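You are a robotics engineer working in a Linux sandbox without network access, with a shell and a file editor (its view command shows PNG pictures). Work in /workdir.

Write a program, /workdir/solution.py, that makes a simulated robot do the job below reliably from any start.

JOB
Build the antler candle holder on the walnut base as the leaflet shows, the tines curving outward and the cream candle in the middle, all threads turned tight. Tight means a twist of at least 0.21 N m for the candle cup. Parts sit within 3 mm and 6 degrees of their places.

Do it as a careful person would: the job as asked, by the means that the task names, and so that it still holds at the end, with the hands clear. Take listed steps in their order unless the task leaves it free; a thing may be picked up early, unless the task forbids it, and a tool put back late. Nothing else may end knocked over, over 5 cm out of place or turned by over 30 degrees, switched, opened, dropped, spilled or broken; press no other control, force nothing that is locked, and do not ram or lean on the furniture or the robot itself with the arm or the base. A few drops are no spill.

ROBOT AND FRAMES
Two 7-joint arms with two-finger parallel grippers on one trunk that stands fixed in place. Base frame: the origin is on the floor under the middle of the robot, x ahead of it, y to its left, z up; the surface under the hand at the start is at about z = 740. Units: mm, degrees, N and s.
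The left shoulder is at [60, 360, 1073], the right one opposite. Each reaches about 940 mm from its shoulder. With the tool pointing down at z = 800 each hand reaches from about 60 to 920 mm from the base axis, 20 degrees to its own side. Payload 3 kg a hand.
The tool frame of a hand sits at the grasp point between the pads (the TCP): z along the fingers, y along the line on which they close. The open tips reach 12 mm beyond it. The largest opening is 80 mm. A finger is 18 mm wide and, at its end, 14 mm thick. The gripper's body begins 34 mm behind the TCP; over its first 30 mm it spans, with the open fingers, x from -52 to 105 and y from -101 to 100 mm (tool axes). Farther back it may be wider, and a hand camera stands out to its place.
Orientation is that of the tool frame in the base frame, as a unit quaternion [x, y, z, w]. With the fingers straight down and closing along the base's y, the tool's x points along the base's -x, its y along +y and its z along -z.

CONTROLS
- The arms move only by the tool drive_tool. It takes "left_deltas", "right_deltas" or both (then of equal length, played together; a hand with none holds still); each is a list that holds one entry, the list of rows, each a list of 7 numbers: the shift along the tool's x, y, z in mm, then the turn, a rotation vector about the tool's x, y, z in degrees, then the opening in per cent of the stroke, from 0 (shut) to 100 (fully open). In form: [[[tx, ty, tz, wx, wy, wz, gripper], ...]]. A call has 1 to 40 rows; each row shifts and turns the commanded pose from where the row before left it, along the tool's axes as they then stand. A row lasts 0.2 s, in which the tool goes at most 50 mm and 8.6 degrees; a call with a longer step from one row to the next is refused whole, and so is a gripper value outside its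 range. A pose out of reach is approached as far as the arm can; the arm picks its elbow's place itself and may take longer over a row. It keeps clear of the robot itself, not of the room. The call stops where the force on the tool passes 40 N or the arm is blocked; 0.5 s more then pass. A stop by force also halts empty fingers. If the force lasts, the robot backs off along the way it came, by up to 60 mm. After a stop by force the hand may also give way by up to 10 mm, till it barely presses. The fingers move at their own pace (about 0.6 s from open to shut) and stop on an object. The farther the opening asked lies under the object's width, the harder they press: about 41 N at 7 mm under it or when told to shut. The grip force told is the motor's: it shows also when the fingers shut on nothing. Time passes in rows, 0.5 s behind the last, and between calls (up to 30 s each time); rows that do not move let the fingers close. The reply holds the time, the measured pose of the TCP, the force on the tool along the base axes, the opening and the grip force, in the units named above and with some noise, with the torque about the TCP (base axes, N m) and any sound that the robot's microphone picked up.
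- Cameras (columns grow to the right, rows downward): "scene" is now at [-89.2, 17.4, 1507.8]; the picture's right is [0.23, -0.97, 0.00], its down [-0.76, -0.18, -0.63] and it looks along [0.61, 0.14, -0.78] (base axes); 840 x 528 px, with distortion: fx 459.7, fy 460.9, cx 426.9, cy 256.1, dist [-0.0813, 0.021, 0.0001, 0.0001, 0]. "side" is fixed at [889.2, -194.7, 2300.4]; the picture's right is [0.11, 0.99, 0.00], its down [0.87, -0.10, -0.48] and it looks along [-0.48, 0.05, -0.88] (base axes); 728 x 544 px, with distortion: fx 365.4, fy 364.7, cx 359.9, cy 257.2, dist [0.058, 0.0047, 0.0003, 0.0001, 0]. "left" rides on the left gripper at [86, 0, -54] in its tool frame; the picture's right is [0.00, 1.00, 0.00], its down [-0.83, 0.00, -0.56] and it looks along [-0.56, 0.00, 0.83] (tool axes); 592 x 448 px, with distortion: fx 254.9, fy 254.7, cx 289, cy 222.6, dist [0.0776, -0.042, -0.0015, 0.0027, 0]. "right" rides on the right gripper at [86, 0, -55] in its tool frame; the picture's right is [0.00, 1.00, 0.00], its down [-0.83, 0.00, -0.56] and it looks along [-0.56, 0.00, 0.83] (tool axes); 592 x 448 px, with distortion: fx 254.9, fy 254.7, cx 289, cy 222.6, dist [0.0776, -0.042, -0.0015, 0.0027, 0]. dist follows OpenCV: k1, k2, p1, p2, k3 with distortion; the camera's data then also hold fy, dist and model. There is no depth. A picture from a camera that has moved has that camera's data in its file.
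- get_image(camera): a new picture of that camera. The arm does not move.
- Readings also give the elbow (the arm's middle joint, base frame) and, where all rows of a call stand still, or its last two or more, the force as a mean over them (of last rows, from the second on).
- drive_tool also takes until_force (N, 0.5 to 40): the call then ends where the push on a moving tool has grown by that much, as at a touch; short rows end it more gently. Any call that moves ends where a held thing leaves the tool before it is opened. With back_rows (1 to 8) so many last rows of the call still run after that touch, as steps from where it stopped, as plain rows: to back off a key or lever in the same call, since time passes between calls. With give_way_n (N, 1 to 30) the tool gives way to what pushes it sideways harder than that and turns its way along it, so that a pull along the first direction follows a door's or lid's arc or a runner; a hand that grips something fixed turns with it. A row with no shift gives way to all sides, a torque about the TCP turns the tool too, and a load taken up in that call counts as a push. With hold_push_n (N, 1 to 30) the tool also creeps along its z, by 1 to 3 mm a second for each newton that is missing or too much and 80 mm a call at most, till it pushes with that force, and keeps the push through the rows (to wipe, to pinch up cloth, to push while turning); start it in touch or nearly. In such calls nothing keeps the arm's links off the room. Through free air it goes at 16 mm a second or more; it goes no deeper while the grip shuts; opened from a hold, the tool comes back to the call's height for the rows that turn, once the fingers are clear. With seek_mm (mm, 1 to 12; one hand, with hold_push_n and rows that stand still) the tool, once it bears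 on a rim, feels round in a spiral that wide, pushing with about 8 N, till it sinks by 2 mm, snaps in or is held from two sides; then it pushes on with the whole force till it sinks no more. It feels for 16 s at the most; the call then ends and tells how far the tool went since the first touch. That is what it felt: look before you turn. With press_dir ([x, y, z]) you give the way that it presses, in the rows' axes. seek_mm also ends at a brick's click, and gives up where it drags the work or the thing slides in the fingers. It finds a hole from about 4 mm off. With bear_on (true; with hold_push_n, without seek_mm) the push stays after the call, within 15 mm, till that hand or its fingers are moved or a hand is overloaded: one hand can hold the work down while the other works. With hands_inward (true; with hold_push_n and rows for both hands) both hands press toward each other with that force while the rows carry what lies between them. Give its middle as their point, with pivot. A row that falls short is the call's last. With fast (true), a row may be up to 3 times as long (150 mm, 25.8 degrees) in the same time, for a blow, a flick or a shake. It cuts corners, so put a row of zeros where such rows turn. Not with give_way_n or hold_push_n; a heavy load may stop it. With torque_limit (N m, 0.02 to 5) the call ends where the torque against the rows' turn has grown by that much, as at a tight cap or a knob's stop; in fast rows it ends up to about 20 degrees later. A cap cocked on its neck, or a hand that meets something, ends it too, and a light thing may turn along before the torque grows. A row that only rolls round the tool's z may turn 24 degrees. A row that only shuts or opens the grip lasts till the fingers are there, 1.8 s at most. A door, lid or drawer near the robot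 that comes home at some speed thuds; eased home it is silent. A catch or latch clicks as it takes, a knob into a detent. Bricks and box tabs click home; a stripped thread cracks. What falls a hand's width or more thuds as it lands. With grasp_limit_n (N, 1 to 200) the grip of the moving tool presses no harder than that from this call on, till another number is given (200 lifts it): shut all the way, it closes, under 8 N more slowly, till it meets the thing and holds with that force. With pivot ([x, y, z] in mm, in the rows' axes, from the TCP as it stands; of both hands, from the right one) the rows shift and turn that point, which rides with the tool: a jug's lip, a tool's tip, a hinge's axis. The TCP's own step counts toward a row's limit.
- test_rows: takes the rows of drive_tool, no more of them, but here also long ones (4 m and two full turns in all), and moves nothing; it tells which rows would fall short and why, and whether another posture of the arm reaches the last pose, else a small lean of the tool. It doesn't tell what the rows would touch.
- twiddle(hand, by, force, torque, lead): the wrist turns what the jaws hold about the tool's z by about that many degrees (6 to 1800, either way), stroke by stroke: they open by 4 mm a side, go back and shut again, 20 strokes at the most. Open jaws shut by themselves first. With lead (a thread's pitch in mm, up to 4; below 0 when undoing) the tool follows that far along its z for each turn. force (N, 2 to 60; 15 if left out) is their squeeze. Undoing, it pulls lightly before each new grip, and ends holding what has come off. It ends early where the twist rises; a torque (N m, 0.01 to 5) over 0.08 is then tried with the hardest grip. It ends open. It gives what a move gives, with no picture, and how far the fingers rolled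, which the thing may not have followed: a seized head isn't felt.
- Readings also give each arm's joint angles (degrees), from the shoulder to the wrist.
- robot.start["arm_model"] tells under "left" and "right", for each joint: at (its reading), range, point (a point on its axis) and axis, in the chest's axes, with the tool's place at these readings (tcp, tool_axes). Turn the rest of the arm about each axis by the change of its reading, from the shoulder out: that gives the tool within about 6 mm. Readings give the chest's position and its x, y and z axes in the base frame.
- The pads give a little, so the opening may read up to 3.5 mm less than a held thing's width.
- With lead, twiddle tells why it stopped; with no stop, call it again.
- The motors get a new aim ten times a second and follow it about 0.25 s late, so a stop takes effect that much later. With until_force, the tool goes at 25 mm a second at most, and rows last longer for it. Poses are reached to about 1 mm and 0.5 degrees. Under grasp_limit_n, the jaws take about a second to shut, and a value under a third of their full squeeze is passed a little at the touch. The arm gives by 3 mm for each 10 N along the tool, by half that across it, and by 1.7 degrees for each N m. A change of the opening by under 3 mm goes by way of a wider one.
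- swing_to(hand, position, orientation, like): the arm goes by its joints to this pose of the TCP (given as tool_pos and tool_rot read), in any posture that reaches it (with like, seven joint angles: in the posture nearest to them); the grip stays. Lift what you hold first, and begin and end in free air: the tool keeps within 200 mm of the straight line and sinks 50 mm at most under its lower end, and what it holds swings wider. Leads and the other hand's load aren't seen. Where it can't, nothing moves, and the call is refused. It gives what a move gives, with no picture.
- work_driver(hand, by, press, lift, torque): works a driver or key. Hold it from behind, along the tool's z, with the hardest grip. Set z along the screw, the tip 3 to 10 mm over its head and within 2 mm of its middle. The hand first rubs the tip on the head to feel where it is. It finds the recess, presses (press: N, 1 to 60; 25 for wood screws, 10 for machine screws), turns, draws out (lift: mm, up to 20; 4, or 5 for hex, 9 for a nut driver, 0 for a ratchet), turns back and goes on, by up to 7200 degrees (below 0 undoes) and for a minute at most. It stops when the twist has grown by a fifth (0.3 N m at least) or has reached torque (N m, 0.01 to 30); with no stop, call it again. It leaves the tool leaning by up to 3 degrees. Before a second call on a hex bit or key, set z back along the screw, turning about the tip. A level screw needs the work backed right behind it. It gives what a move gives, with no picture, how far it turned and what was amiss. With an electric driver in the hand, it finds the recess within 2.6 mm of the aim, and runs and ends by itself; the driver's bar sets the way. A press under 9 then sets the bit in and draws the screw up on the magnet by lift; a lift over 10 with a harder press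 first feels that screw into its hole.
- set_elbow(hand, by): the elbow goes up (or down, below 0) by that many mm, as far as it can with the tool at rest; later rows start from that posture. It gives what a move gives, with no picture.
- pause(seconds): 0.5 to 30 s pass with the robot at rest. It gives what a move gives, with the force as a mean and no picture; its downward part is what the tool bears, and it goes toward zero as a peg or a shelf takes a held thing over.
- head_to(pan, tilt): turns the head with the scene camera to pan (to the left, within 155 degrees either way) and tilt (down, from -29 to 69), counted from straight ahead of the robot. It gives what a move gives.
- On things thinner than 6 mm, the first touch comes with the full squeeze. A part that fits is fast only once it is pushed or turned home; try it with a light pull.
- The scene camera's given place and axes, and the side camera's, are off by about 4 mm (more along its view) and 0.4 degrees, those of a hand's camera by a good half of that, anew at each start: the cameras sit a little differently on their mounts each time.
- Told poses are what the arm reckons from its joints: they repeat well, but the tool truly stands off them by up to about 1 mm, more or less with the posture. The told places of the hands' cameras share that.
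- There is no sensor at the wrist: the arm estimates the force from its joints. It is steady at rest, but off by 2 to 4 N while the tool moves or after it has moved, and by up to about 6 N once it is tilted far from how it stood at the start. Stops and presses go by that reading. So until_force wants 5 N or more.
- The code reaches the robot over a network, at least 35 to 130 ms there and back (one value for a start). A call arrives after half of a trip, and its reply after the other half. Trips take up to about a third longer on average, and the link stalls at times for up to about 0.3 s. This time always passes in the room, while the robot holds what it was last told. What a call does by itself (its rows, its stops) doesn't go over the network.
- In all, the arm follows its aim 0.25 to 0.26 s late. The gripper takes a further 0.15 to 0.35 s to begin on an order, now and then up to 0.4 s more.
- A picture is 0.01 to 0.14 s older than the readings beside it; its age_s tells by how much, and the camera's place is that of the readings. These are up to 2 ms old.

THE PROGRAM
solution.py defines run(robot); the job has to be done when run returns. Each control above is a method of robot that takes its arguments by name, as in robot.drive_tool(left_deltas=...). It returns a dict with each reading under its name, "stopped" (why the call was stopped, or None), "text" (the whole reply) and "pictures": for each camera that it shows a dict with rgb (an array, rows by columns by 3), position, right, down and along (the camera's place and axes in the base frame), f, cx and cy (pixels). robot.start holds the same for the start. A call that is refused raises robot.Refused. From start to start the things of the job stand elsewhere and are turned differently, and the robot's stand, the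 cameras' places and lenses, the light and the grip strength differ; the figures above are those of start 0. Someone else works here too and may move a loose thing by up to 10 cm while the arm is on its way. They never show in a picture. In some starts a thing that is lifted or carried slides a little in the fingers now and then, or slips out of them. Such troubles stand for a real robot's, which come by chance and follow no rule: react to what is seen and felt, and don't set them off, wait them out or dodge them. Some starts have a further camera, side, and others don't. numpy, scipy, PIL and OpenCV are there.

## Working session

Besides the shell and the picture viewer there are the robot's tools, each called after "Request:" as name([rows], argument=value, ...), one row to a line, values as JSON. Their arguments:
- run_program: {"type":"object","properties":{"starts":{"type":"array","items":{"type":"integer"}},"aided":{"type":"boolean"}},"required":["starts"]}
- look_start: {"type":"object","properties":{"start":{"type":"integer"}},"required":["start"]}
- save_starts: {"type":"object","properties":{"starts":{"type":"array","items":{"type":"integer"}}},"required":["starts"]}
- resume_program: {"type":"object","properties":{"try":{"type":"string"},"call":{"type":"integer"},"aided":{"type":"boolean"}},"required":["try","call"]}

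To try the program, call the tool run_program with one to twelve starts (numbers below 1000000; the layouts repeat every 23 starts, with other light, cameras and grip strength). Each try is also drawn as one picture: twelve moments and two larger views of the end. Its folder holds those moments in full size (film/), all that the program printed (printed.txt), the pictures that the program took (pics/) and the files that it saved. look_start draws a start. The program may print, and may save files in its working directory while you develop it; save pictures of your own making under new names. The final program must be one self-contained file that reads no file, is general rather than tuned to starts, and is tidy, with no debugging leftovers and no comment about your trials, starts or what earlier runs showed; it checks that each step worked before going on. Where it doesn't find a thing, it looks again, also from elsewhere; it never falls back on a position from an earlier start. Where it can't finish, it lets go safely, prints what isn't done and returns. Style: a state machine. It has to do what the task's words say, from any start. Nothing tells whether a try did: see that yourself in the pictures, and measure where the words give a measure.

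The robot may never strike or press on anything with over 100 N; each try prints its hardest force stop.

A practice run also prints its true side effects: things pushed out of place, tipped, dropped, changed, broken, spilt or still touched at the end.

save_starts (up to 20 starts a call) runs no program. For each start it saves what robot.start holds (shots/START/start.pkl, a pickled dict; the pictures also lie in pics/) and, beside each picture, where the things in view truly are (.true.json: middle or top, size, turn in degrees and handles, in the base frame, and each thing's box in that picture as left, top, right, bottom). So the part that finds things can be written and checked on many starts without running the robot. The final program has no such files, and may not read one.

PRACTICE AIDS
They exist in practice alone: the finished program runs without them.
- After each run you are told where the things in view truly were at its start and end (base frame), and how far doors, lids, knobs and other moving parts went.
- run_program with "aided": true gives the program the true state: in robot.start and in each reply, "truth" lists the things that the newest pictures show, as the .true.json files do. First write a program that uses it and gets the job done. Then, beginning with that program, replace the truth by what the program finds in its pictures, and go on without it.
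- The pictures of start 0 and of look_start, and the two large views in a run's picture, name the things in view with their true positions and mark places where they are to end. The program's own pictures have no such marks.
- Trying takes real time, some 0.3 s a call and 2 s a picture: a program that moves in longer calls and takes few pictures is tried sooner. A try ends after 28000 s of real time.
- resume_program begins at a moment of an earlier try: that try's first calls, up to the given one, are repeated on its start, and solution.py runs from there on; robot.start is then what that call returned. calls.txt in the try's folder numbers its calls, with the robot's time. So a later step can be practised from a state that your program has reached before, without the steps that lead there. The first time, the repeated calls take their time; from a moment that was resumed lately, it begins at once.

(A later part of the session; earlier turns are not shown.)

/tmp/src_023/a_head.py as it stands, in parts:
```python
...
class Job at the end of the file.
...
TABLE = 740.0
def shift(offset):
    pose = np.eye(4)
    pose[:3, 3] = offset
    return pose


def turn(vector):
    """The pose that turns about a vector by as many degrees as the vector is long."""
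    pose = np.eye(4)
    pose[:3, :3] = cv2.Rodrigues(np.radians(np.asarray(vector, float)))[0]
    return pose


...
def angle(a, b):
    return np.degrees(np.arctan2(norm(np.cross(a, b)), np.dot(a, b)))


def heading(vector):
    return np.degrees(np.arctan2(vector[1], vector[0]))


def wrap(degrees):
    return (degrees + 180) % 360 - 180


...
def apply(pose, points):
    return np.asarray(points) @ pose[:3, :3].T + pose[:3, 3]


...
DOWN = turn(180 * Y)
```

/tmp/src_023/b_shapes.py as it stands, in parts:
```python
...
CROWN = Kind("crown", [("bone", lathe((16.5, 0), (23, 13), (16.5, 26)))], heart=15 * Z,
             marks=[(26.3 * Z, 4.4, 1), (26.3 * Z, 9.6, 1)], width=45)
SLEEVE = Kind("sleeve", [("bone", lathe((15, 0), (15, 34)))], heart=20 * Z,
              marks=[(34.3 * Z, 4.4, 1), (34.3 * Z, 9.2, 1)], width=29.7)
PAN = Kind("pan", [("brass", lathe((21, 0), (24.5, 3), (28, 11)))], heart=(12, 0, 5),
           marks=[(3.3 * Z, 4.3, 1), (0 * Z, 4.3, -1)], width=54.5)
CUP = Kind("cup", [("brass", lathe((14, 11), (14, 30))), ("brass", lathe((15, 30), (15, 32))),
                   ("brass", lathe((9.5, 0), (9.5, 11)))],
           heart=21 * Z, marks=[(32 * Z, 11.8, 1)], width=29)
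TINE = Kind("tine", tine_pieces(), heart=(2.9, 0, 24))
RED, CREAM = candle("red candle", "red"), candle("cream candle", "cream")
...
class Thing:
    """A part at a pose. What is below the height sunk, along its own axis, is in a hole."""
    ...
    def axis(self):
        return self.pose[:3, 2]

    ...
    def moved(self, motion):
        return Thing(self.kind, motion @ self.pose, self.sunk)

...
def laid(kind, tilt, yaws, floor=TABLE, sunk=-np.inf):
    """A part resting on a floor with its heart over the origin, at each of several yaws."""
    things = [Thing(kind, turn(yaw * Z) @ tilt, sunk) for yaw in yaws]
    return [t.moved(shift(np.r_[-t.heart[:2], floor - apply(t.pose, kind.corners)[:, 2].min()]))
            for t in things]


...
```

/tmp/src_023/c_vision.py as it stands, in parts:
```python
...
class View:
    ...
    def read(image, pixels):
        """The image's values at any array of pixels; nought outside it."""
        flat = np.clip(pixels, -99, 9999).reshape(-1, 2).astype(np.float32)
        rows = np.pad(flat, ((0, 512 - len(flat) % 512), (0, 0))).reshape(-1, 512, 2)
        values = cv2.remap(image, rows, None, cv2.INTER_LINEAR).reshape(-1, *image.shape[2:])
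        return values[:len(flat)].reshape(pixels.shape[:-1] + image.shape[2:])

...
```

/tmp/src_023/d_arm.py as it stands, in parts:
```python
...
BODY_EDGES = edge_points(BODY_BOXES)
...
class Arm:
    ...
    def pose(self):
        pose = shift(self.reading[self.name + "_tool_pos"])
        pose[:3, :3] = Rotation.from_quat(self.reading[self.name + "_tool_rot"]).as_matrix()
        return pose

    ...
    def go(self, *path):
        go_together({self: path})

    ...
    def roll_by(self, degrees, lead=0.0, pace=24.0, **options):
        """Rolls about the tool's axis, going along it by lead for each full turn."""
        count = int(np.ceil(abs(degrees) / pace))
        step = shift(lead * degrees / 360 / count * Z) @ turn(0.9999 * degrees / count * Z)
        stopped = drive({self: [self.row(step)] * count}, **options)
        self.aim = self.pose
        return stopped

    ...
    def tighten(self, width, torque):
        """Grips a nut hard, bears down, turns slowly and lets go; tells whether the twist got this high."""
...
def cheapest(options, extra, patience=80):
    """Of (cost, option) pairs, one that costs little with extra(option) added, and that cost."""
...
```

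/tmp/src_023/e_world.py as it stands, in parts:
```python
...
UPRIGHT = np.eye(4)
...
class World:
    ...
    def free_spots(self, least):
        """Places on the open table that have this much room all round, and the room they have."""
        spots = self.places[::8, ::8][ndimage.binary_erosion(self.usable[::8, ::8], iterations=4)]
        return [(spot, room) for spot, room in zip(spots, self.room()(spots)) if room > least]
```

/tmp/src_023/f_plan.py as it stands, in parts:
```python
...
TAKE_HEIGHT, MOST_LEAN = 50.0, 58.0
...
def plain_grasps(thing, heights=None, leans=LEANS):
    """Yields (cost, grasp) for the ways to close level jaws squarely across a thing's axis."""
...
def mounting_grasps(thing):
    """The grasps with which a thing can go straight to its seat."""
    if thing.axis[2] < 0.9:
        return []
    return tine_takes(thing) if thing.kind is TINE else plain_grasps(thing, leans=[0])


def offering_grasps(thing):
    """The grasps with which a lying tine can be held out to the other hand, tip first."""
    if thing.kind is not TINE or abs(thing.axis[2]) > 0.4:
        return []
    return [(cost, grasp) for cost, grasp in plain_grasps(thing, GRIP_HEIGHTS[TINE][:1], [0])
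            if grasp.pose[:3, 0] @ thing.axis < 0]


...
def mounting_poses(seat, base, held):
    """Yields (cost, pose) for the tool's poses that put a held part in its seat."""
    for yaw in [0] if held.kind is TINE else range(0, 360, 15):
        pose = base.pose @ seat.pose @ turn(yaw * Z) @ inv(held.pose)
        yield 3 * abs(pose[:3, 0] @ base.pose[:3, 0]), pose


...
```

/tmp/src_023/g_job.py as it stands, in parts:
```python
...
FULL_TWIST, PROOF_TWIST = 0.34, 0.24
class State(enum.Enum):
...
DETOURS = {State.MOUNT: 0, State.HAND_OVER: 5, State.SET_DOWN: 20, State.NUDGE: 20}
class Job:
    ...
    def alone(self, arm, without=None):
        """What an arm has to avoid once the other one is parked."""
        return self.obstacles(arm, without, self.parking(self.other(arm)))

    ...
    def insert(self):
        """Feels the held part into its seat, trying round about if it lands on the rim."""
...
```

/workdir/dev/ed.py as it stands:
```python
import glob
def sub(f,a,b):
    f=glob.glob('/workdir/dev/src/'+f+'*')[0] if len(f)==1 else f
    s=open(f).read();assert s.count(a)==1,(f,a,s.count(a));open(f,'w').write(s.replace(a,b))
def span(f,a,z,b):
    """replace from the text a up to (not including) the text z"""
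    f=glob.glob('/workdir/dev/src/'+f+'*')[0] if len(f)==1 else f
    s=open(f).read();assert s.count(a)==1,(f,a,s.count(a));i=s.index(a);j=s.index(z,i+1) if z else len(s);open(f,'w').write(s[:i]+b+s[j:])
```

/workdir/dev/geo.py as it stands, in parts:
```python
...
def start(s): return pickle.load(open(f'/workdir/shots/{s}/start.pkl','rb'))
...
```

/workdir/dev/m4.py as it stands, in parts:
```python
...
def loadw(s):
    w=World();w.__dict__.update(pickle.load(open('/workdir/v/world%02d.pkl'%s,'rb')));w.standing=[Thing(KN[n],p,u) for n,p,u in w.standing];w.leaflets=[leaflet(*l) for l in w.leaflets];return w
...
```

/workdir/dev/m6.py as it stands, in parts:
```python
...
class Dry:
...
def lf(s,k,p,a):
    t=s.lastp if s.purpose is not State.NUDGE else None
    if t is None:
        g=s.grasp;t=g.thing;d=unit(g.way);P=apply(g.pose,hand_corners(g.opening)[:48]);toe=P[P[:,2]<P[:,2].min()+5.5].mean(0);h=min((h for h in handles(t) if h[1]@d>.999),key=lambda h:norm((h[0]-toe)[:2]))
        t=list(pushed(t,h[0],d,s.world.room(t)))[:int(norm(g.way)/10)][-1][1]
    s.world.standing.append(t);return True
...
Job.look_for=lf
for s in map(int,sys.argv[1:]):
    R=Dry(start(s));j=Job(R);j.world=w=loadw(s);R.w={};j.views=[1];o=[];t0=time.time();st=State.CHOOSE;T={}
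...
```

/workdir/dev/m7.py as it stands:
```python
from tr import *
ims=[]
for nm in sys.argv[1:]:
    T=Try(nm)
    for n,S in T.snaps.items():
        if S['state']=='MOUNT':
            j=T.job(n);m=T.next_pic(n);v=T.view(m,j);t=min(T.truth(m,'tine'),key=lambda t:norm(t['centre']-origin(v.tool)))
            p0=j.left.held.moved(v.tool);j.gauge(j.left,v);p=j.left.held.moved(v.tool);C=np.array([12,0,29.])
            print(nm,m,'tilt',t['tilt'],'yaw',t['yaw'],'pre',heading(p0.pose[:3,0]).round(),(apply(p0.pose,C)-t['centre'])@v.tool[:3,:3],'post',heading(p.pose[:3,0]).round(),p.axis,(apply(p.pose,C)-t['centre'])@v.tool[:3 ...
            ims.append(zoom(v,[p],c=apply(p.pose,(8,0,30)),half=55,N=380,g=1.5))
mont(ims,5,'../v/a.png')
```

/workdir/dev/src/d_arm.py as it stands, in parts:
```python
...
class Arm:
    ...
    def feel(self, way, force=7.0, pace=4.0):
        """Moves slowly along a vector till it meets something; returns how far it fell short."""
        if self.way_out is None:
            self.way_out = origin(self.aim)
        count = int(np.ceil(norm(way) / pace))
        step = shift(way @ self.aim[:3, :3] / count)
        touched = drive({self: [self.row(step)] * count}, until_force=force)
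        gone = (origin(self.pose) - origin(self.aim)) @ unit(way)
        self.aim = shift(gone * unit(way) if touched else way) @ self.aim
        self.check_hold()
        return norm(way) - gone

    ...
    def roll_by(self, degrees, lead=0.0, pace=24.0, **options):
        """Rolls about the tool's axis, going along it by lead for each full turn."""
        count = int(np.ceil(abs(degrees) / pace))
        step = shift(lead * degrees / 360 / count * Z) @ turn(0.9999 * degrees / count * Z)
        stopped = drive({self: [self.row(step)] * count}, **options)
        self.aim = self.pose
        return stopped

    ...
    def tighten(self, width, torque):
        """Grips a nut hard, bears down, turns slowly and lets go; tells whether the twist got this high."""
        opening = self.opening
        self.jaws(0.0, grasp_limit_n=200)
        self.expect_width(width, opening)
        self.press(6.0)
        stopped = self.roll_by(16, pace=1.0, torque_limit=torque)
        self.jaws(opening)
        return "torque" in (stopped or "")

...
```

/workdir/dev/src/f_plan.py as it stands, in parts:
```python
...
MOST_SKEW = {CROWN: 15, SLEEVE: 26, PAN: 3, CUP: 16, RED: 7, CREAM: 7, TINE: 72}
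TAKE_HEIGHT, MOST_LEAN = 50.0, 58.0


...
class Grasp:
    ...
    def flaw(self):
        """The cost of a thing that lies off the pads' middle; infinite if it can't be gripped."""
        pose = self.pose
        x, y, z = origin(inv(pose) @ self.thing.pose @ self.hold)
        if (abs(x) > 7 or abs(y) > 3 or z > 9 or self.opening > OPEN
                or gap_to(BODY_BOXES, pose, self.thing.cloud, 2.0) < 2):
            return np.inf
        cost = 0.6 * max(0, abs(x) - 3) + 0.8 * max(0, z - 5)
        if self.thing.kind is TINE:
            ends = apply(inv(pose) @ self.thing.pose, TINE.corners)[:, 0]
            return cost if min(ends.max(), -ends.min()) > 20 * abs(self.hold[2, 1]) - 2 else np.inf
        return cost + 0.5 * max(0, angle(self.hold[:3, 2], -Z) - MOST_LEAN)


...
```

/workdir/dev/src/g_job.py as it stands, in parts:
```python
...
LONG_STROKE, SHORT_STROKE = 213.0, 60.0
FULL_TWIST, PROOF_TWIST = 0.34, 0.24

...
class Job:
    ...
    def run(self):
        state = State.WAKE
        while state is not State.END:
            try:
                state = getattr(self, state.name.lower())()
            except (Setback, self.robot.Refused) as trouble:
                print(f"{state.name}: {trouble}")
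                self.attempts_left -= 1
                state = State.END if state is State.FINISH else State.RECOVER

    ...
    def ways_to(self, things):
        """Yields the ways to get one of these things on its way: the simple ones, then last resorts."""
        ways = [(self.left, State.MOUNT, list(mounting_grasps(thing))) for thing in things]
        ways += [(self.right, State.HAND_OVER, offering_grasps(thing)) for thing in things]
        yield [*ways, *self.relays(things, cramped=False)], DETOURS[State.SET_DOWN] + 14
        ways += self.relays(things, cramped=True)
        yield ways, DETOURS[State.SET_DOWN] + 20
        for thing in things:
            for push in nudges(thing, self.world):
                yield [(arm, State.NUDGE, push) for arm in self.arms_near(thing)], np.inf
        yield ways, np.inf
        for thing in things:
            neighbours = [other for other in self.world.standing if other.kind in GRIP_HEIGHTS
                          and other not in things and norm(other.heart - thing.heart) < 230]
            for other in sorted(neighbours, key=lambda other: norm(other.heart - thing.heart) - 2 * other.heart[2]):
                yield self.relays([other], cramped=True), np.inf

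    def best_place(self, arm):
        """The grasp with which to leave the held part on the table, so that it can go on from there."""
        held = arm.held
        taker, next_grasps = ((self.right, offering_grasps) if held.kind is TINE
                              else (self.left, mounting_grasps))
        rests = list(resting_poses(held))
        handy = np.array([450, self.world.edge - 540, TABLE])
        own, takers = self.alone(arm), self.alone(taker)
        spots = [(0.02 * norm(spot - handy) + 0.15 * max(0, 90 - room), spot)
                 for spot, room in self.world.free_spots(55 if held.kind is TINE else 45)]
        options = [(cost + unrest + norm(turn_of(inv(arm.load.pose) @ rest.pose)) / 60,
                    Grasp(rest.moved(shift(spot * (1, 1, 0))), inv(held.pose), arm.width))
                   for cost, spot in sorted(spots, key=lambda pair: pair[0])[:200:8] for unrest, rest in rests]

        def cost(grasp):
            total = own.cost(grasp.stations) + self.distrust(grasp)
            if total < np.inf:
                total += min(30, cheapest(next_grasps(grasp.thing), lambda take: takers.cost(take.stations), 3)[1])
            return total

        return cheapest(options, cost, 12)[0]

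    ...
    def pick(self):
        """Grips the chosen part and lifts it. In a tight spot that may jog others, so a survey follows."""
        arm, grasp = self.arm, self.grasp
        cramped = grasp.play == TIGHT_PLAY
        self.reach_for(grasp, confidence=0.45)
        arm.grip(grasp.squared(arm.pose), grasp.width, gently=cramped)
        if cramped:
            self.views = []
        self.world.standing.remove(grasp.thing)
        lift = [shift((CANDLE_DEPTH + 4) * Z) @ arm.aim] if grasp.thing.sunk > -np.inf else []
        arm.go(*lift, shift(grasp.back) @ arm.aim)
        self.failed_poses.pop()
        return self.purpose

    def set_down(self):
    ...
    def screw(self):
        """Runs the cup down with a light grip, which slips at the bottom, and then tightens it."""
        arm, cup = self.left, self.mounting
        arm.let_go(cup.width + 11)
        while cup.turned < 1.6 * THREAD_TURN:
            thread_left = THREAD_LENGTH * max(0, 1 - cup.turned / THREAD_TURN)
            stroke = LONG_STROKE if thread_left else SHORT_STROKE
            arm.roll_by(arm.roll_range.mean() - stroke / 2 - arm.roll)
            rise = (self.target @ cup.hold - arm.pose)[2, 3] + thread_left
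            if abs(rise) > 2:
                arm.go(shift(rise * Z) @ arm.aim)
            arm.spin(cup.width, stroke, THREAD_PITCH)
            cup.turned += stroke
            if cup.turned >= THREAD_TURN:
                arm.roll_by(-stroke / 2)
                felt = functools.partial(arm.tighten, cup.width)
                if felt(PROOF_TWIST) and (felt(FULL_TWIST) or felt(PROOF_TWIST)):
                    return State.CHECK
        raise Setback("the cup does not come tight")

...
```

```bash
cd /workdir/dev; cat > /tmp/e3.py <<'E'
import sys;sys.path.insert(0,'/workdir/dev')
from ed import *
sub('g','FULL_TWIST, PROOF_TWIST = 0.34, 0.24','FULL_TWIST, LEAST_TWIST = 0.45, 0.3')
sub('g','''                felt = functools.partial(arm.tighten, cup.width)
                if felt(PROOF_TWIST) and (felt(FULL_TWIST) or felt(PROOF_TWIST)):''','''                if arm.tighten(cup.width, FULL_TWIST) or arm.tighten(cup.width, LEAST_TWIST):''')
sub('d','self.roll_by(16, pace=1.0','self.roll_by(26, pace=1.0')
sub('d','count = int(np.ceil(abs(degrees) / pace))','count = max(1, int(np.ceil(abs(degrees) / pace)))')
sub('d','count = int(np.ceil(norm(way) / pace))','count = max(1, int(np.ceil(norm(way) / pace)))')
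sub('g','except (Setback, self.robot.Refused) as trouble','except (Setback, self.robot.Refused, ValueError, IndexError) as trouble')
E
python /tmp/e3.py; grep -v "^[0-9]* [lr] \|^[0-9]* pic" ../runs/024_start83/log.txt | sed -n '/slipped/,$p' | cut -c1-150 | head -50
```

```text
!! Setback('the cup slipped out of the fingers')
== recover left 1 cup call 62 real 211
== choose left 1 cup call 62 real 211
== survey left 1 cup call 62 real 211
== choose left 1 cup call 79 real 241
    chose cup [713.1 199.7 755. ] left NUDGE lean 2 open 0 [ 0. 43.  0.] skew 56 h 58
== nudge left 1 cup call 79 real 255
    locate cup 0.71 at [711.2 201.1 755. ] moved [-2.   1.4  0. ] turn [-0.   0.  -5.9]
== choose left 1 cup call 90 real 289
    chose cup [712.7 225.5 755. ] left NUDGE lean 2 open 0 [ 0. 33.  0.] skew 57 h 58
== nudge left 1 cup call 90 real 302
    locate cup 0.82 at [714.2 227.1 755. ] moved [1.5 1.6 0. ] turn [ 0.  -0.   2.8]
== choose left 1 cup call 100 real 328
    chose cup [712.3 245.6 755. ] left NUDGE lean 35 open 80 [ 0. 13.  0.] skew -14 h 60
== nudge left 1 cup call 100 real 338
    locate cup 0.87 at [714.2 246.3 755. ] moved [1.9 0.7 0. ] turn [ 0.  -0.   3.2]
== choose left 1 cup call 108 real 358
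    chose cup [710.3 253.2 755. ] left NUDGE lean 11 open 0 [ 0. 13.  0.] skew 65 h 64
== nudge left 1 cup call 108 real 370
    locate cup 0.84 at [710.6 254.6 755. ] moved [0.3 1.4 0. ] turn [ 0.  -0.   1.3]
== choose left 1 cup call 118 real 397
    chose cup [710.2 257.3 755. ] left SET_DOWN lean 13 open 37  skew 4 h 23
== pick left 1 cup call 118 real 401
    locate cup 0.85 at [711.1 258.1 755. ] moved [0.9 0.7 0. ] turn [ 0.  -0.   3.9]
== set_down left 1 cup call 126 real 422
== choose left 1 cup call 135 real 446
== survey left 1 cup call 135 real 446
== choose left 1 cup call 151 real 476
    chose cup [390.8 -55.  755. ] left SET_DOWN lean 15 open 45  skew 0 h 26
== pick left 1 cup call 151 real 476
    locate cup 0.93 at [390.3 -55.4 755. ] moved [-0.5 -0.4 -0. ] turn [-0.   0.  -0.3]
== set_down left 1 cup call 159 real 493
== choose left 1 cup call 166 real 514
    chose cup [386.7 -47.1 755. ] left SET_DOWN lean 15 open 45  skew 0 h 26
== pick left 1 cup call 166 real 515
    locate cup 0.94 at [385.7 -47.5 755. ] moved [-0.9 -0.5 -0. ] turn [-0.   0.  -0.7]
== set_down left 1 cup call 173 real 531
== choose left 1 cup call 180 real 553
    chose cup [386.6 -47.4 755. ] left SET_DOWN lean 15 open 45  skew 0 h 26
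== pick left 1 cup call 180 real 554
    locate cup 0.93 at [386.1 -47.8 755. ] moved [-0.5 -0.4 -0. ] turn [-0.   0.  -1.1]
== set_down left 1 cup call 187 real 567
== choose left 1 cup call 194 real 593
    chose cup [385.4 -44.8 755. ] left SET_DOWN lean 15 open 45  skew 0 h 26
== pick left 1 cup call 194 real 593
    locate cup 0.90 at [384.8 -45.2 755. ] moved [-0.6 -0.3 -0. ] turn [-0.   0.  -1.7]
== set_down left 1 cup call 201 real 605
== choose left 1 cup call 208 real 627
    chose cup [388.8 -51.4 755. ] left SET_DOWN lean 15 open 45  skew 0 h 26
== pick left 1 cup call 208 real 627
```

```bash
cd /workdir/dev; sed -n '/^def sections/,/^def mounting_poses/p' src/f_plan.py
```

```text
def sections(thing, heights=None):
    """Yields (cost, pose, width) for the cross-sections at which a thing may be gripped."""
    for rank, height in enumerate(heights or GRIP_HEIGHTS[thing.kind]):
        section, radius = tine_section(height) if thing.kind is TINE else (shift(height * Z), thing.kind.width / 2)
        yield 0.4 * rank ** 2, thing.pose @ section, 2 * radius


def plain_grasps(thing, heights=None, leans=LEANS):
    """Yields (cost, grasp) for the ways to close level jaws squarely across a thing's axis."""
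    for cost, section, width in sections(thing, heights):
        axis = section[:3, 2]
        for yaw in range(0, 360, 15) if abs(axis[2]) > 0.99 else heading(axis) + np.array([0, 180]):
            for lean, play in itertools.product(leans, (16, 8)):
                pose = shift(origin(section)) @ turn(yaw * Z) @ DOWN @ turn(lean * Y)
                yield cost + 0.1 * abs(lean) + (16 - play) / 4, Grasp(thing, inv(thing.pose) @ pose, width, play)


@functools.cache
def slanted_tools():
    """Orientations of the tool of any yaw that lean and tilt sideways as well, evenly spread."""
    shares = (np.arange(40000)[:, None] * (0.819173, 0.671044, 0.549700)) % 1
    tools = np.tile(np.eye(4), (len(shares), 1, 1))
    tools[:, :3, :3] = Rotation.from_euler("ZXY", shares * (360, 76, 104) - (0, 38, 41), degrees=True).as_matrix()
    return DOWN @ tools


def cramped_grasps(thing, world):
    """Yields (cost, grasp) for grasps with the jaws askew or just the fingertips, for tight spots."""
    tools, clear = slanted_tools(), world.sieve(thing)
    shorts = np.resize([(0, 0, 0), (0, 0, 6), (4, 0, 3), (-4, 0, 3), (0, 0, 3)], (len(tools), 3))
    for cost, section, width in sections(thing):
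        skews = np.degrees(np.arcsin(abs(tools[:, :3, 1] @ section[:3, 2]).clip(0, 1))) / MOST_SKEW[thing.kind]
        costs = cost + 3 + 10 * (1 + tools[:, 2, 2]) + 14 * skews ** 2
        poses = shift(origin(section) + 2 * Z) @ tools
        poses[:, :3, 3] -= np.einsum("nij,nj->ni", tools[:, :3, :3], shorts)
        place = inv(thing.pose) @ shift(origin(section))
        for i in itertools.islice((i for i in clear(poses) if skews[i] < 1), 1000):
            yield costs[i], Grasp(thing, place @ tools[i], width, TIGHT_PLAY, shorts[i])


def tightness(thing, low_room, high_room):
    """A rough measure of how much room and reach a hand lacks for the best plain grasp of a thing."""
    lacks = []
    for _, section, width in itertools.islice(sections(thing), 4):
        axis, middle = section[:3, 2], origin(section)
        across = ring(1, 0) if abs(axis[2]) > 0.9 else unit(np.cross(axis, Z))[None]
        sides = np.stack([across, -across])
        fingers = (14 - low_room(middle + (width / 2 + 12) * sides)).clip(0).max(0)
        body = (40 - high_room(middle + np.vstack([40 * sides, 85 * sides]))).clip(0).max(0)
        beyond = norm((middle - SHOULDERS)[:, :2], axis=1).min() - 720
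        lacks.append((2 * fingers + body).min() + 0.4 * max(0, beyond))
    return min(lacks)


def pushed(thing, handle, direction, room):
    """Yields (way, thing) as a point of a thing is pushed on, till it jams or has turned far."""
    points, turned = thing.cloud[::9], 0.0
    least = np.minimum(room(points), 0)

    def motion(step):
        return shift((*step[:2], 0)) @ about(handle, turn(step[2] * Z))

    def misses(step):
        moved = apply(motion(step), points)
        return np.r_[0.02 * (moved - points).ravel(), step[:2] - 10 * direction[:2],
                     np.minimum(room(moved) - least, 0)]

    for length in range(10, 130, 10):
        step = least_squares(misses, np.zeros(3), ftol=1e-3).x
        turned += step[2]
        if step[:2] @ direction[:2] < 7 or abs(turned) > 45 or room(handle) < 8:
            return
        thing, points, handle = thing.moved(motion(step)), apply(motion(step), points), apply(motion(step), handle)
        yield length * direction, thing


def handles(thing):
    """Yields (point, direction, floor) for the places at which fingertips can push a thing.

    A pan is taken along from its middle, with the fingertips inside its rim.
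    """
    cloud = thing.cloud * (1, 1, 0)
    for direction in ring(1, 0):
        if thing.kind is PAN and thing.axis[2] > 0:
            yield origin(thing.pose) * (1, 1, 0), direction, PAN_FLOOR
            continue
        beside = (cloud - cloud.mean(0)) @ np.cross(Z, direction)
        for offset in np.arange(beside.min() + 5, beside.max(), 12) if thing.kind is TINE else [0]:
            lane = cloud[abs(beside - offset) < 13]
            point = lane[np.argmin(lane @ direction)]
            if angle(cloud[norm(cloud - point, axis=1) < 14].mean(0) - point, direction) < 50:
                yield point + (offset - beside[np.argmin(norm(cloud - point, axis=1))]) * np.cross(Z, direction), direction, 0.0


@functools.cache
def tiptoes(opening):
    """The slanted tools with their lowest fingertip just over the origin, and points of their fingertips."""
    tools = slanted_tools()
    if opening:
        tools = tools[abs(tools[:, 2, 1]) > 0.25]
    corners = hand_corners(opening)[:16 * len(FINGER_BOXES)]
    ends = corners[corners[:, 2] > 0]
    points = np.vstack([corners] + [ends - back * Z for back in range(2, 19, 2)]) @ tools[:, :3, :3].swapaxes(1, 2)
    lowest = points[..., 2:].min(1, keepdims=True)
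    toes = np.mean(points * (1, 1, 0), 1, where=points[..., 2:] < lowest + 5.5, keepdims=True)
    toes += (lowest - TIP_CLEARANCE) * Z
    tools = tools.copy()
    tools[:, :3, 3] = -toes[:, 0]
    fits = (tools[:, 2, :3] @ BODY_EDGES.T).min(1) + tools[:, 2, 3] > 3
    return tools[fits], np.float32(points - toes)[fits]


def pushers(thing, handle, way, floor, clear):
    """Yields (cost, nudge) for the ways to push along a vector with a fingertip behind a handle."""
    top = thing.cloud[:, 2].max() - TABLE
    if thing.kind is TINE:
        top = 0.7 * (thing.cloud[norm((thing.cloud - handle)[:, :2], axis=1) < 16, 2].max() - TABLE)
    for opening in (0, OPEN):
        tools, points = tiptoes(opening)
        leads = np.max(points @ np.float32(unit(way)), 1, where=points[..., 2] < top - floor, initial=0)
        poses = shift(handle + (TABLE + floor) * Z) @ tools
        poses[:, :3, 3] -= np.outer(np.minimum(0, leads - 17) if floor else leads + 1.5, unit(way))
        kept = clear(poses)
        for i in kept[clear(shift(way) @ poses[kept])][:700]:
            yield (8 * (1 + tools[i, 2, 2]) + 0.3 * leads[i] + opening / 30,
                   Nudge(thing, shift(thing.heart * (-1, -1, 0)) @ poses[i], opening, way))


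def nudges(thing, world):
    """Yields lists of (cost, nudge), one for each push that leaves a thing in a better place; the best first."""
    rooms, clear = (world.room(thing), world.room(thing, 42.0)), world.sieve(thing)
    before, pushes = tightness(thing, *rooms), []
    for handle, direction, floor in handles(thing):
        if rooms[0](handle - 12 * direction) > 9:
            safe = itertools.takewhile(lambda end: end[1].heart[1] < max(world.edge - 30, thing.heart[1] - 1),
                                       pushed(thing, handle, direction, rooms[0]))
            ends = sorted((tightness(end, *rooms) + 0.1 * norm(way), norm(way)) for way, end in safe)
            pushes += [(lack, handle, (length + 3) * direction, floor)
                       for lack, length in ends[:4:3] if lack < before - 3]
    for _, *push in sorted(pushes, key=lambda push: push[0]):
        yield list(pushers(thing, *push, clear))


def tine_takes(tine):
    """Yields (cost, grasp) for the ways to take a tine from its tip, so that its peg is free."""
    section, radius = tine_section(TAKE_HEIGHT)
    for slant, spin in itertools.product((26, 16, 6), (0, 180)):
        hold = shift(origin(section)) @ turn(slant * Y) @ turn(spin * Z) @ DOWN
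        yield 0.1 * (26 - slant), Grasp(tine, hold, 2 * radius + 1, 14)


def mounting_grasps(thing):
    """The grasps with which a thing can go straight to its seat."""
    if thing.axis[2] < 0.9:
        return []
    return tine_takes(thing) if thing.kind is TINE else plain_grasps(thing, leans=[0])


def offering_grasps(thing):
    """The grasps with which a lying tine can be held out to the other hand, tip first."""
    if thing.kind is not TINE or abs(thing.axis[2]) > 0.4:
        return []
    return [(cost, grasp) for cost, grasp in plain_grasps(thing, GRIP_HEIGHTS[TINE][:1], [0])
            if grasp.pose[:3, 0] @ thing.axis < 0]


def resting_poses(held):
    """Yields (cost, thing) for the ways to leave a held part over the origin, nearly as it rests."""
    x, _, z = held.axis
    best = wrap(2 * heading((x, z))) / 2 if held.kind is TINE else heading((-z, x))
    for lean in {np.clip(best, -most, most) for most in (80, 60, 45, 30)}:
        for rest in laid(held.kind, DOWN @ turn(lean * Y) @ held.pose, range(0, 360, 30)):
            body = apply(rest.pose @ inv(held.pose), hand_corners(0)[-8 * len(BODY_BOXES):])
            lift = max(0, TABLE + 7 - body[:, 2].min())
            yield 0.4 * abs(best - lean) + lift, rest.moved(shift(lift * Z))


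def mounting_poses(seat, base, held):
```

```bash
cd /workdir/dev; grep -n "^def laid" -A12 src/b_shapes.py; grep -n "^def cheapest" -A22 src/*.py | cut -d- -f3-; sed -n '/^class Obstacles/,$p' src/d_arm.py; for r in 023_start98 023_start107 022_start69 022_start71 022_start74; do grep -v "^[0-9]* [lr] \|^[0-9]* pic" ../runs/$r/log.txt | sed -n '/slipped/,$p' | grep "slipped\|SET_DOWN\|NUDGE" | grep -v "chose tine" | cut -c1-110 | head -5; done
```

```text
112:def laid(kind, tilt, yaws, floor=TABLE, sunk=-np.inf):
113-    """A part resting on a floor with its heart over the origin, at each of several yaws."""
114-    things = [Thing(kind, turn(yaw * Z) @ tilt, sunk) for yaw in yaws]
115-    return [t.moved(shift(np.r_[-t.heart[:2], floor - apply(t.pose, kind.corners)[:, 2].min()]))
116-            for t in things]
117-
118-
119-def tine_lying(roll):
120-    """How a tine lies on the table, rolled by some degrees from lying on its back."""
121-    return turn((93.9 + 14.1 * np.cos(np.radians(roll))) * X) @ turn((90 + roll) * Z)
src/d_arm.py:471:def cheapest(options, extra, patience=80):
    """Of (cost, option) pairs, one that costs little with extra(option) added, and that cost."""
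    best, least = None, np.inf
    for cost, option in sorted(options, key=lambda pair: pair[0]):
        patience -= best is not None
        if cost + 1 >= least or (patience < 0 and cost + 6 >= least):
            break
        total = cost + extra(option)
        if total < least:
            best, least = option, total
    return best, least
class Obstacles:
    """What one arm has to keep clear of: points, the table and the walls at its left and back."""

    def __init__(self, arm, points, walls):
        self.arm, self.points, self.walls = arm, points, walls
        self.tree = cKDTree(points, balanced_tree=False)
        self.elbow_limit = walls[1] - ELBOW_ROOM

    def gap(self, pose, opening, carrying=False):
        """The room left round the hand and forearm at a pose, up to 20 mm."""
        corners = apply(pose, hand_corners(round(opening)))
        if (corners[:, 2].min() < TABLE + 0.9 or corners[-8 * len(BODY_BOXES):, 2].min() < TABLE + 3
                or (corners[:, :2] > self.walls).any()):
            return 0.0
        limbs = self.arm.posture(pose).limbs
        limb_room = np.minimum((self.walls - limbs[:, :2]).min(1),
                               self.tree.query(limbs, distance_upper_bound=95)[0])
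        gap = min((self.walls - corners[:, :2]).min(), (limb_room - LIMB_RADII).min(), 20.0)
        if gap <= 0:
            return 0.0
        boxes = hand_boxes(opening)
        if carrying and self.arm.held:
            cloud = self.arm.held.cloud
            boxes = np.vstack([boxes, [[cloud.min(0), cloud.max(0) + SLIDE_ROOM * Z]]])
            corners = np.vstack([corners, apply(pose, box(*boxes[-1].T))])
        near = self.points
        for axis in (2, 1, 0):
            low, high = corners[:, axis].min() - gap, corners[:, axis].max() + gap
            near = near[(near[:, axis] > low) & (near[:, axis] < high)]
        return gap_to(boxes, pose, near, gap)

    def cost(self, stations):
        """The cost of passing through stations, each a pose and an opening; infinite if it can't."""
        strain, gap = 0.0, 12.0
        for pose, opening in stations:
            strain = max(strain, self.arm.strain(pose))
            if strain == np.inf or (gap := min(gap, self.gap(pose, opening))) < 1.5:
                return np.inf
        return strain + 0.12 * (12 - gap) ** 2

    def straight_is_free(self, start, goal, room):
        poses = self.arm.between(start, goal, 25.0, 12.0)[1:-1]
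        return all(self.gap(pose, self.arm.opening, True) >= room for pose in poses)

    def swing_is_free(self, start, goal, room):
        """Whether the arm can go from some joint angles straight to others."""
        arm = self.arm
        if (abs(goal - np.transpose(arm.model["range"])).min() < 4
                or (goal != goal.clip(*np.transpose(arm.model["range"]))).any()):
            return False
        way = [arm.forward(joints) for joints in np.linspace(start, goal, int(norm(goal - start) / 6) + 4)]
        widest = max(self.elbow_limit + 25, way[0][1][1] + 1)
        lowest = min(way[0][0][2, 3], way[-1][0][2, 3]) - 40
        return all(elbow[1] < widest and tool[2, 3] > lowest and self.gap(tool, arm.opening, True) >= room
                   for tool, elbow, _ in way)

    def exits(self, pose, height, room):
        """Yields the ways from a pose to one that has room and is at least this high, as lists of poses."""
        least = min(0.67 * room, self.gap(pose, self.arm.opening, True) - 1)
        for step in SIDESTEPS + max(0, height - pose[2, 3]) * Z:
            end, corner = shift(step) @ pose, shift(step * (1, 0, 1)) @ pose
            if self.gap(end, self.arm.opening, True) >= room and self.arm.posture(end).stretch < LONGEST_STRETCH:
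                for way in ([pose, end], [pose, corner, end])[:1 + bool(step[1])]:
                    if all(self.straight_is_free(a, b, least) for a, b in zip(way, way[1:])):
                        yield way
                        break

    def route(self, goal, room):
        """The lowest way to a goal that has some room: straight out, by the joints, and straight in.

        Returns the poses of the way out, those of the way in and the joint angles at the first of
        these, which are None if only a straight way is free. Returns None if there is no way.
        """
        arm, start = self.arm, self.arm.aim
        level, pairs = max(start[2, 3], goal[2, 3]), []
        for height in (TABLE, *(level + np.array([-60, 0, 30, 60, 100, 140, 190, 250]))):
            outs, ins = ([(way, arm.joints_for(way[-1], self.elbow_limit, pose is start))
                          for way in itertools.islice(self.exits(pose, height, room), 4)] for pose in (start, goal))
            for (out, first), (into, last) in itertools.product(outs, ins):
                if self.swing_is_free(first, last, room - 2):
                    return out, into[::-1], last
                pairs.append((out, into[::-1], None))
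        return next((pair for pair in pairs if self.straight_is_free(pair[0][-1], pair[1][0], room)), None)


def cheapest(options, extra, patience=80):
    """Of (cost, option) pairs, one that costs little with extra(option) added, and that cost."""
    best, least = None, np.inf
    for cost, option in sorted(options, key=lambda pair: pair[0]):
        patience -= best is not None
        if cost + 1 >= least or (patience < 0 and cost + 6 >= least):
            break
        total = cost + extra(option)
        if total < least:
            best, least = option, total
    return best, least
!! Setback('the cup slipped out of the fingers')
!! Setback('the cup slipped out of the fingers')
    chose red candle [872.4 407.4 785. ] left SET_DOWN lean 28 open 38  skew -0 h 60
!! Setback('the crown slipped out of the fingers')
!! Setback('the crown slipped out of the fingers')
    chose sleeve [ 865.9 -157.3  760. ] right SET_DOWN lean 15 open 40  skew -9 h 27
!! Setback('the tine slipped out of the fingers')
    chose red candle [924.1 378.5 785. ] left SET_DOWN lean 35 open 29  skew 2 h 60
!! Setback('the sleeve slipped out of the fingers')
    chose sleeve [ 530.  -171.2  755. ] right SET_DOWN lean 33 open 38  skew -1 h 26
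    chose pan [ 773.4 -183.4  745. ] right SET_DOWN lean 0 open 72  skew 0 h 14
    chose cup [ 652.4 -184.8  761. ] right SET_DOWN lean 0 open 46  skew 0 h 26
!! Setback('the tine slipped out of the fingers')
```

```bash
cd /workdir/dev; cat > /tmp/e4.py <<'E'
import sys;sys.path.insert(0,'/workdir/dev')
from ed import *
span('f','def resting_poses(','def mounting_poses(','''def resting_leans(kind, axis):
    """Yields (cost, lean) for the leans of the tool at which a part with this axis in it can be let go."""
    for tilt, leeway, cost in RESTING_TILTS[kind]:
        best = wrap(heading((-axis[2], axis[0])) + tilt)
        for lean in {min(max(best, -back), most) for back, most in ((60, 80), (45, 70), (36, 60), (28, 45), (28, 30))}:
            if abs(best - lean) <= leeway:
                yield cost + 0.4 * abs(best - lean) + 0.5 * max(0, -40 - lean, lean - 58), lean


def resting_poses(held):
    """Yields (cost, thing) for the ways to leave a held part over the origin, nearly as it rests."""
    for cost, lean in resting_leans(held.kind, held.axis):
        for rest in laid(held.kind, DOWN @ turn(lean * Y) @ held.pose, range(0, 360, 30)):
            lift = max(0, TABLE + 7 - apply(rest.pose @ inv(held.pose), BODY_EDGES)[:, 2].min())
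            yield cost + lift, rest.moved(shift(lift * Z))


''')
sub('f','''        return cost + 0.5 * max(0, angle(self.hold[:3, 2], -Z) - MOST_LEAN)''','''        return cost + min(resting_leans(self.thing.kind, self.hold[2, :3]), default=[np.inf])[0]''')
sub('f','''TAKE_HEIGHT, MOST_LEAN = 50.0, 58.0
''','''TAKE_HEIGHT = 50.0
# The tilts at which a part comes to rest, from how far off it settles there, and what that costs.
RESTING_TILTS = {TINE: [(90, 90, 0), (-90, 90, 0)],
                 **dict.fromkeys((PAN, CROWN), [(0, 88, 0), (180, 60, 100)]),
                 **dict.fromkeys((SLEEVE, CUP, RED, CREAM), [(0, 10, 0), (90, 30, 14), (-90, 30, 14), (180, 20, 40)])}
''')
sub('g','''        yield ways, DETOURS[State.SET_DOWN] + 20
''','''        fallen = any(thing.kind is not TINE and thing.axis[2] < 0.9 for thing in things)
        yield ways, DETOURS[State.SET_DOWN] + (45 if fallen else 20)
''')
sub('g','''        taker, next_grasps = ((self.right, offering_grasps) if held.kind is TINE
                              else (self.left, mounting_grasps))
''','')
sub('g','own, takers = self.alone(arm), self.alone(taker)','own, takers = self.alone(arm), self.alone(self.right if held.kind is TINE else self.left)')
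sub('g','''                total += min(30, cheapest(next_grasps(grasp.thing), lambda take: takers.cost(take.stations), 3)[1])
''','''                takes = (offering_grasps(grasp.thing) if held.kind is TINE
                         else mounting_grasps(grasp.thing) or plain_grasps(grasp.thing))
                total += min(30, cheapest(takes, lambda take: take.flaw + takers.cost(take.stations), 3)[1])
''')
sub('g','''        arm.go(*lift, shift(grasp.back) @ arm.aim)
        self.failed_poses.pop()
''','''        arm.go(*lift, shift(grasp.back) @ arm.aim)
        if not grasp.thing.fallen:
            self.failed_poses.pop()
''')
sub('g','''        fallen = any(thing.kind is not TINE and thing.axis[2] < 0.9 for thing in things)
        yield ways, DETOURS[State.SET_DOWN] + (45 if fallen else 20)
''','''        yield ways, DETOURS[State.SET_DOWN] + (45 if any(thing.fallen for thing in things) else 20)
''')
E
python /tmp/e4.py; sed -n 1,111p src/b_shapes.py
```

```text
# ----------------------------------------------------------------------------- the parts

class Kind:
    """The shape of a kind of part, with z along its axis as it is mounted.

    pieces are convex bodies as (colour, corners). marks are circles that are darker inside, as
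    (centre, radius, 1 if it faces up or -1). heart is a point well inside, width what the jaws
    read on it.
    """

    def __init__(self, name, pieces, heart, marks=(), width=0.0, spacing=4.0):
        self.name, self.pieces, self.marks, self.width = name, pieces, marks, width
        self.heart = np.array(heart, float)
        self.colour = pieces[0][0]
        self.corners = np.vstack([corners for _, corners in pieces])
        self.cloud = np.vstack([skin(corners, spacing) for _, corners in pieces])
        self.faces = [ConvexHull(corners).equations for _, corners in pieces]
        self.height = self.corners[:, 2].max()
        self.radius = norm(self.corners - self.heart, axis=1).max()


STUDS = np.array([(-100, 0, 87), (100, 0, 87), (0, 0, 113.0)])
HOLES = box((-50, 50), (-27, 27), (40,))
PEG_LENGTH = 18.0
# Along the tine from its shoulder to its tip: outward, up, radius.
TINE_LINE = np.array([(0, 0, 9.0), (0.6, 12, 8.8), (2.2, 24, 8.1), (5.4, 36, 7.3), (10.1, 47, 6.3),
                      (16.6, 57, 5.0), (24.2, 66, 3.4), (30.9, 73.4, 1.6)])


def tine_section(height):
    """The pose of the tine's cross-section at a height over its shoulder, and its radius."""
    out, up, radius = TINE_LINE.T
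    slope = np.interp(height, up, np.r_[0, np.gradient(out, up)[1:]])
    centre = np.interp(height, up, out) * X + height * Z
    thickness = np.interp(height, up, radius) if height >= 0 else 4.8
    return shift(centre) @ turn(np.degrees(np.arctan(slope)) * Y), thickness


def tine_pieces():
    rings = [apply(pose, ring(r, 0, 16)) for pose, r in map(tine_section, TINE_LINE[:, 1])]
    body = [("bone", np.vstack(pair)) for pair in zip(rings, rings[1:])]
    return body + [("bone", lathe((3.9, -PEG_LENGTH), (4.8, 1 - PEG_LENGTH), (4.8, 0)))]


def candle(name, colour):
    return Kind(name, [(colour, lathe((10, 0), (10.8, 1), (10.8, 67), (7.5, 73), (2, 77)))],
                heart=45 * Z, width=21.3)


BASE = Kind("base",
            [("wood", board(291, 95.8, (31.5, 7), (31.5, 35), (30, 38.5), (29.4, 2.1), (26.5, 40), (24.5, 0)))]
            + [("brass", lathe((3.9, 40), (3.9, top - 1), (3, top)) + x * X) for x, _, top in STUDS],
            heart=(20, 0, 38), marks=[(hole, 5.1, 1) for hole in HOLES])
RACK = Kind("rack", [("wood", board(216, 116, (3, 0), (3, 26)))], heart=24 * Z)
CROWN = Kind("crown", [("bone", lathe((16.5, 0), (23, 13), (16.5, 26)))], heart=15 * Z,
             marks=[(26.3 * Z, 4.4, 1), (26.3 * Z, 9.6, 1)], width=45)
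SLEEVE = Kind("sleeve", [("bone", lathe((15, 0), (15, 34)))], heart=20 * Z,
              marks=[(34.3 * Z, 4.4, 1), (34.3 * Z, 9.2, 1)], width=29.7)
PAN = Kind("pan", [("brass", lathe((21, 0), (24.5, 3), (28, 11)))], heart=(12, 0, 5),
           marks=[(3.3 * Z, 4.3, 1), (0 * Z, 4.3, -1)], width=54.5)
CUP = Kind("cup", [("brass", lathe((14, 11), (14, 30))), ("brass", lathe((15, 30), (15, 32))),
                   ("brass", lathe((9.5, 0), (9.5, 11)))],
           heart=21 * Z, marks=[(32 * Z, 11.8, 1)], width=29)
TINE = Kind("tine", tine_pieces(), heart=(2.9, 0, 24))
RED, CREAM = candle("red candle", "red"), candle("cream candle", "cream")


@dataclass(eq=False)
class Thing:
    """A part at a pose. What is below the height sunk, along its own axis, is in a hole."""

    kind: Kind
    pose: np.ndarray
    sunk: float = -np.inf

    @property
    def heart(self):
        return apply(self.pose, self.kind.heart)

    @property
    def axis(self):
        return self.pose[:3, 2]

    @property
    def cloud(self):
        return apply(self.pose, self.kind.cloud)

    @property
    def pieces(self):
        return [apply(self.pose, corners) for _, corners in self.kind.pieces]

    def moved(self, motion):
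        return Thing(self.kind, motion @ self.pose, self.sunk)

    def pieces_before(self, point, eye):
        """The pieces that can come between the eye and what lies round a point."""
        own_point, own_eye = apply(inv(self.pose), [point, eye])
        for corners, faces in zip(self.pieces, self.kind.faces):
            facing = faces[np.argmax(faces @ np.r_[own_point, 1]), :3]
            if corners[:, 2].min() > point[2] or facing @ (own_eye - own_point) < 0:
                yield corners

    def overlap(self, other):
        """The share of this thing that coincides with the other."""
        if norm(self.heart - other.heart) > 200:
            return 0.0
        return np.mean(cKDTree(other.cloud).query(self.cloud[::3])[0] < 5)
```

```bash
cd /workdir/dev; python - <<'E'
from ed import *
sub('b','''    @property
    def cloud(self):''','''    @property
    def fallen(self):
        """Whether it has to be stood up before it can be taken to its seat."""
        return self.kind is not TINE and self.axis[2] < 0.9

    @property
    def cloud(self):''')
s=open('m6.py').read();s=s[:s.index('for s in map(int')]
s+='''
def settle(t):
    tilt=angle(t.axis,Z);k=t.kind;p=shift(t.heart*(1,1,0));yaw=heading(t.axis)+90
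    if k is TINE:return t
    if tilt<{PAN:95,CROWN:90}.get(k,14): return laid(k,UPRIGHT,[0])[0].moved(p)
    if k is PAN or tilt>150: return laid(k,turn(180*X),[0])[0].moved(p)
    return laid(k,turn(90*X),[yaw])[0].moved(p)
def lf2(s,k,p,a):
    lf(s,k,p,a);s.world.standing[-1]=settle(s.world.standing[-1]);return True
Job.look_for=lf2
rng=np.random.default_rng(int(sys.argv[1]))
for it in range(int(sys.argv[2])):
    s=int(rng.integers(0,21));R=Dry(start(s));j=Job(R);j.world=w=loadw(s);R.w={};j.views=[1];o=[];t0=time.time();st=State.CHOOSE
    kind,tilt,i=[(SLEEVE,90,1),(CUP,90,7),(RED,90,14),(CUP,180,7),(PAN,180,4)][it%5]
    w.standing=[t for t in w.standing if t.kind not in[q.kind for q in j.seats[:i+1]]];w.built=[Thing(q.kind,q.pose,0) for q in j.seats[:i]];j.seats=j.seats[i:i+1]
    S=[p for p,r in w.free_spots(30) if 380<p[0]<820 and p[1]>-200];p=S[rng.integers(len(S))]
    w.standing.append(laid(kind,turn(tilt*X),[rng.uniform(0,360)])[0].moved(shift(p*(1,1,0))))
    while st is not State.END:
        try:
            nx=getattr(j,st.name.lower())()
            if st is State.SET_DOWN:o.append('>tilt%.0f,up%.0f'%(angle(j.lastp.axis,Z),j.lastp.cloud[:,2].min()-740))
            if nx in(State.PICK,State.NUDGE):
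                g=j.grasp;R.w={'left':12,j.arm.name:getattr(g,'width',0)};lean=angle(g.pose[:3,2],-Z)*np.sign(g.pose[2,0])
                if j.purpose is State.MOUNT:o.append('OK');break
                o.append('%s%s%.0f%s'%('NUDGE'*(nx is State.NUDGE)+'CLEAR'*(g.thing.kind is not kind),j.arm.name[0],lean,'c'*(getattr(g,'play',0)==7)))
                if len(o)>12: break
            if nx is State.SEEK: o.append('NO');break
            st=nx;j.views=[1]
        except Setback as e: o.append('FAIL %s %s'%(st.name,e));break
    print(s,kind.name,tilt,p[:2],'cpu %.0f'%(time.time()-t0),*o,flush=True)
'''
open('m7.py','w').write(s)
E
(timeout 550 python m7.py 1 15 > /tmp/a1 2>&1 & timeout 550 python m7.py 2 15 > /tmp/a2 2>&1; wait); cat /tmp/a1 /tmp/a2 | cut -c1-170
```

```text
9 sleeve 90 [ 540. -100.] cpu 1 l45 >tilt9,up0 OK
0 cup 90 [420. 300.] cpu 1 l45 >tilt9,up0 OK
5 red candle 90 [460. 460.] cpu 4 l8c >tilt90,up0 l-28 >tilt2,up0 OK
5 cup 180 [ 760. -180.] cpu 25 r-24c >tilt111,up0 r45 >tilt9,up0 OK
13 pan 180 [540.   0.] cpu 27 CLEARl-0 >tilt0,up0 CLEARl-0 >tilt0,up0 CLEARl-0 >tilt0,up0 CLEARl-0 >tilt0,up0 CLEARl-0 >tilt0,up0 CLEARl-0 >tilt0,up0 CLEARl-0
18 sleeve 90 [700. -60.] cpu 3 l-15 >tilt90,up0 l-28 >tilt2,up3 OK
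17 cup 90 [520. -80.] cpu 1 l45 >tilt9,up0 OK
2 red candle 90 [540. 220.] cpu 2 l45 >tilt0,up0 OK
20 cup 180 [420. 260.] cpu 23 l30 >tilt114,up5 l45 >tilt9,up0 OK
18 pan 180 [460.   0.] cpu 3 NO
0 sleeve 90 [680. 280.] cpu 4 l-29c >tilt1,up1 OK
10 cup 90 [520. 120.] cpu 6 r18c >tilt90,up0 l45 >tilt9,up0 OK
15 red candle 90 [780.  40.] cpu 1 r-28 >tilt2,up0 OK
6 cup 180 [560. 220.] cpu 24 r-17c >tilt118,up0 r45 >tilt9,up0 OK
15 pan 180 [440. 380.] cpu 31 CLEARl-0 >tilt0,up0 CLEARl16c >tilt90,up0 CLEARl-20c >tilt90,up0 CLEARl-0 >tilt0,up0 NO
17 sleeve 90 [460. 100.] cpu 8 l-19c >tilt90,up-0 l-28 >tilt2,up3 OK
8 cup 90 [ 740. -140.] cpu 8 r-0 >tilt90,up0 r-28 >tilt2,up3 OK
7 red candle 90 [ 580. -100.] cpu 1 l-28 >tilt2,up0 OK
20 cup 180 [440.  80.] cpu 26 r-23c >tilt112,up0 r-28 >tilt2,up3 OK
11 pan 180 [480.  40.] cpu 3 NO
6 sleeve 90 [580. -80.] cpu 7 r-28 >tilt2,up3 OK
15 cup 90 [560. -40.] cpu 1 r45 >tilt9,up0 OK
19 red candle 90 [500. 160.] cpu 2 r45 >tilt0,up0 OK
19 cup 180 [780. 340.] cpu 376 l-0 >tilt120,up9 r45 >tilt9,up0 OK
7 pan 180 [480. 120.] cpu 43 CLEARr-0 >tilt90,up0 CLEARl-0 >tilt90,up0 CLEARl-0 >tilt90,up0 CLEARl-0 >tilt90,up0 CLEARl-0 >tilt90,up0 CLEARl-0 >tilt90,up0 CLEARl-0
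6 sleeve 90 [480. 360.] cpu 15 l30 >tilt90,up0 l-28 >tilt2,up3 OK
14 cup 90 [760.  80.] cpu 10 l8c >tilt90,up0 r-28 >tilt2,up3 OK
20 red candle 90 [480. 100.] cpu 1 l45 >tilt0,up0 OK
4 cup 180 [520. 360.] cpu 32 l-25c >tilt110,up1 l-28 >tilt2,up3 OK
```

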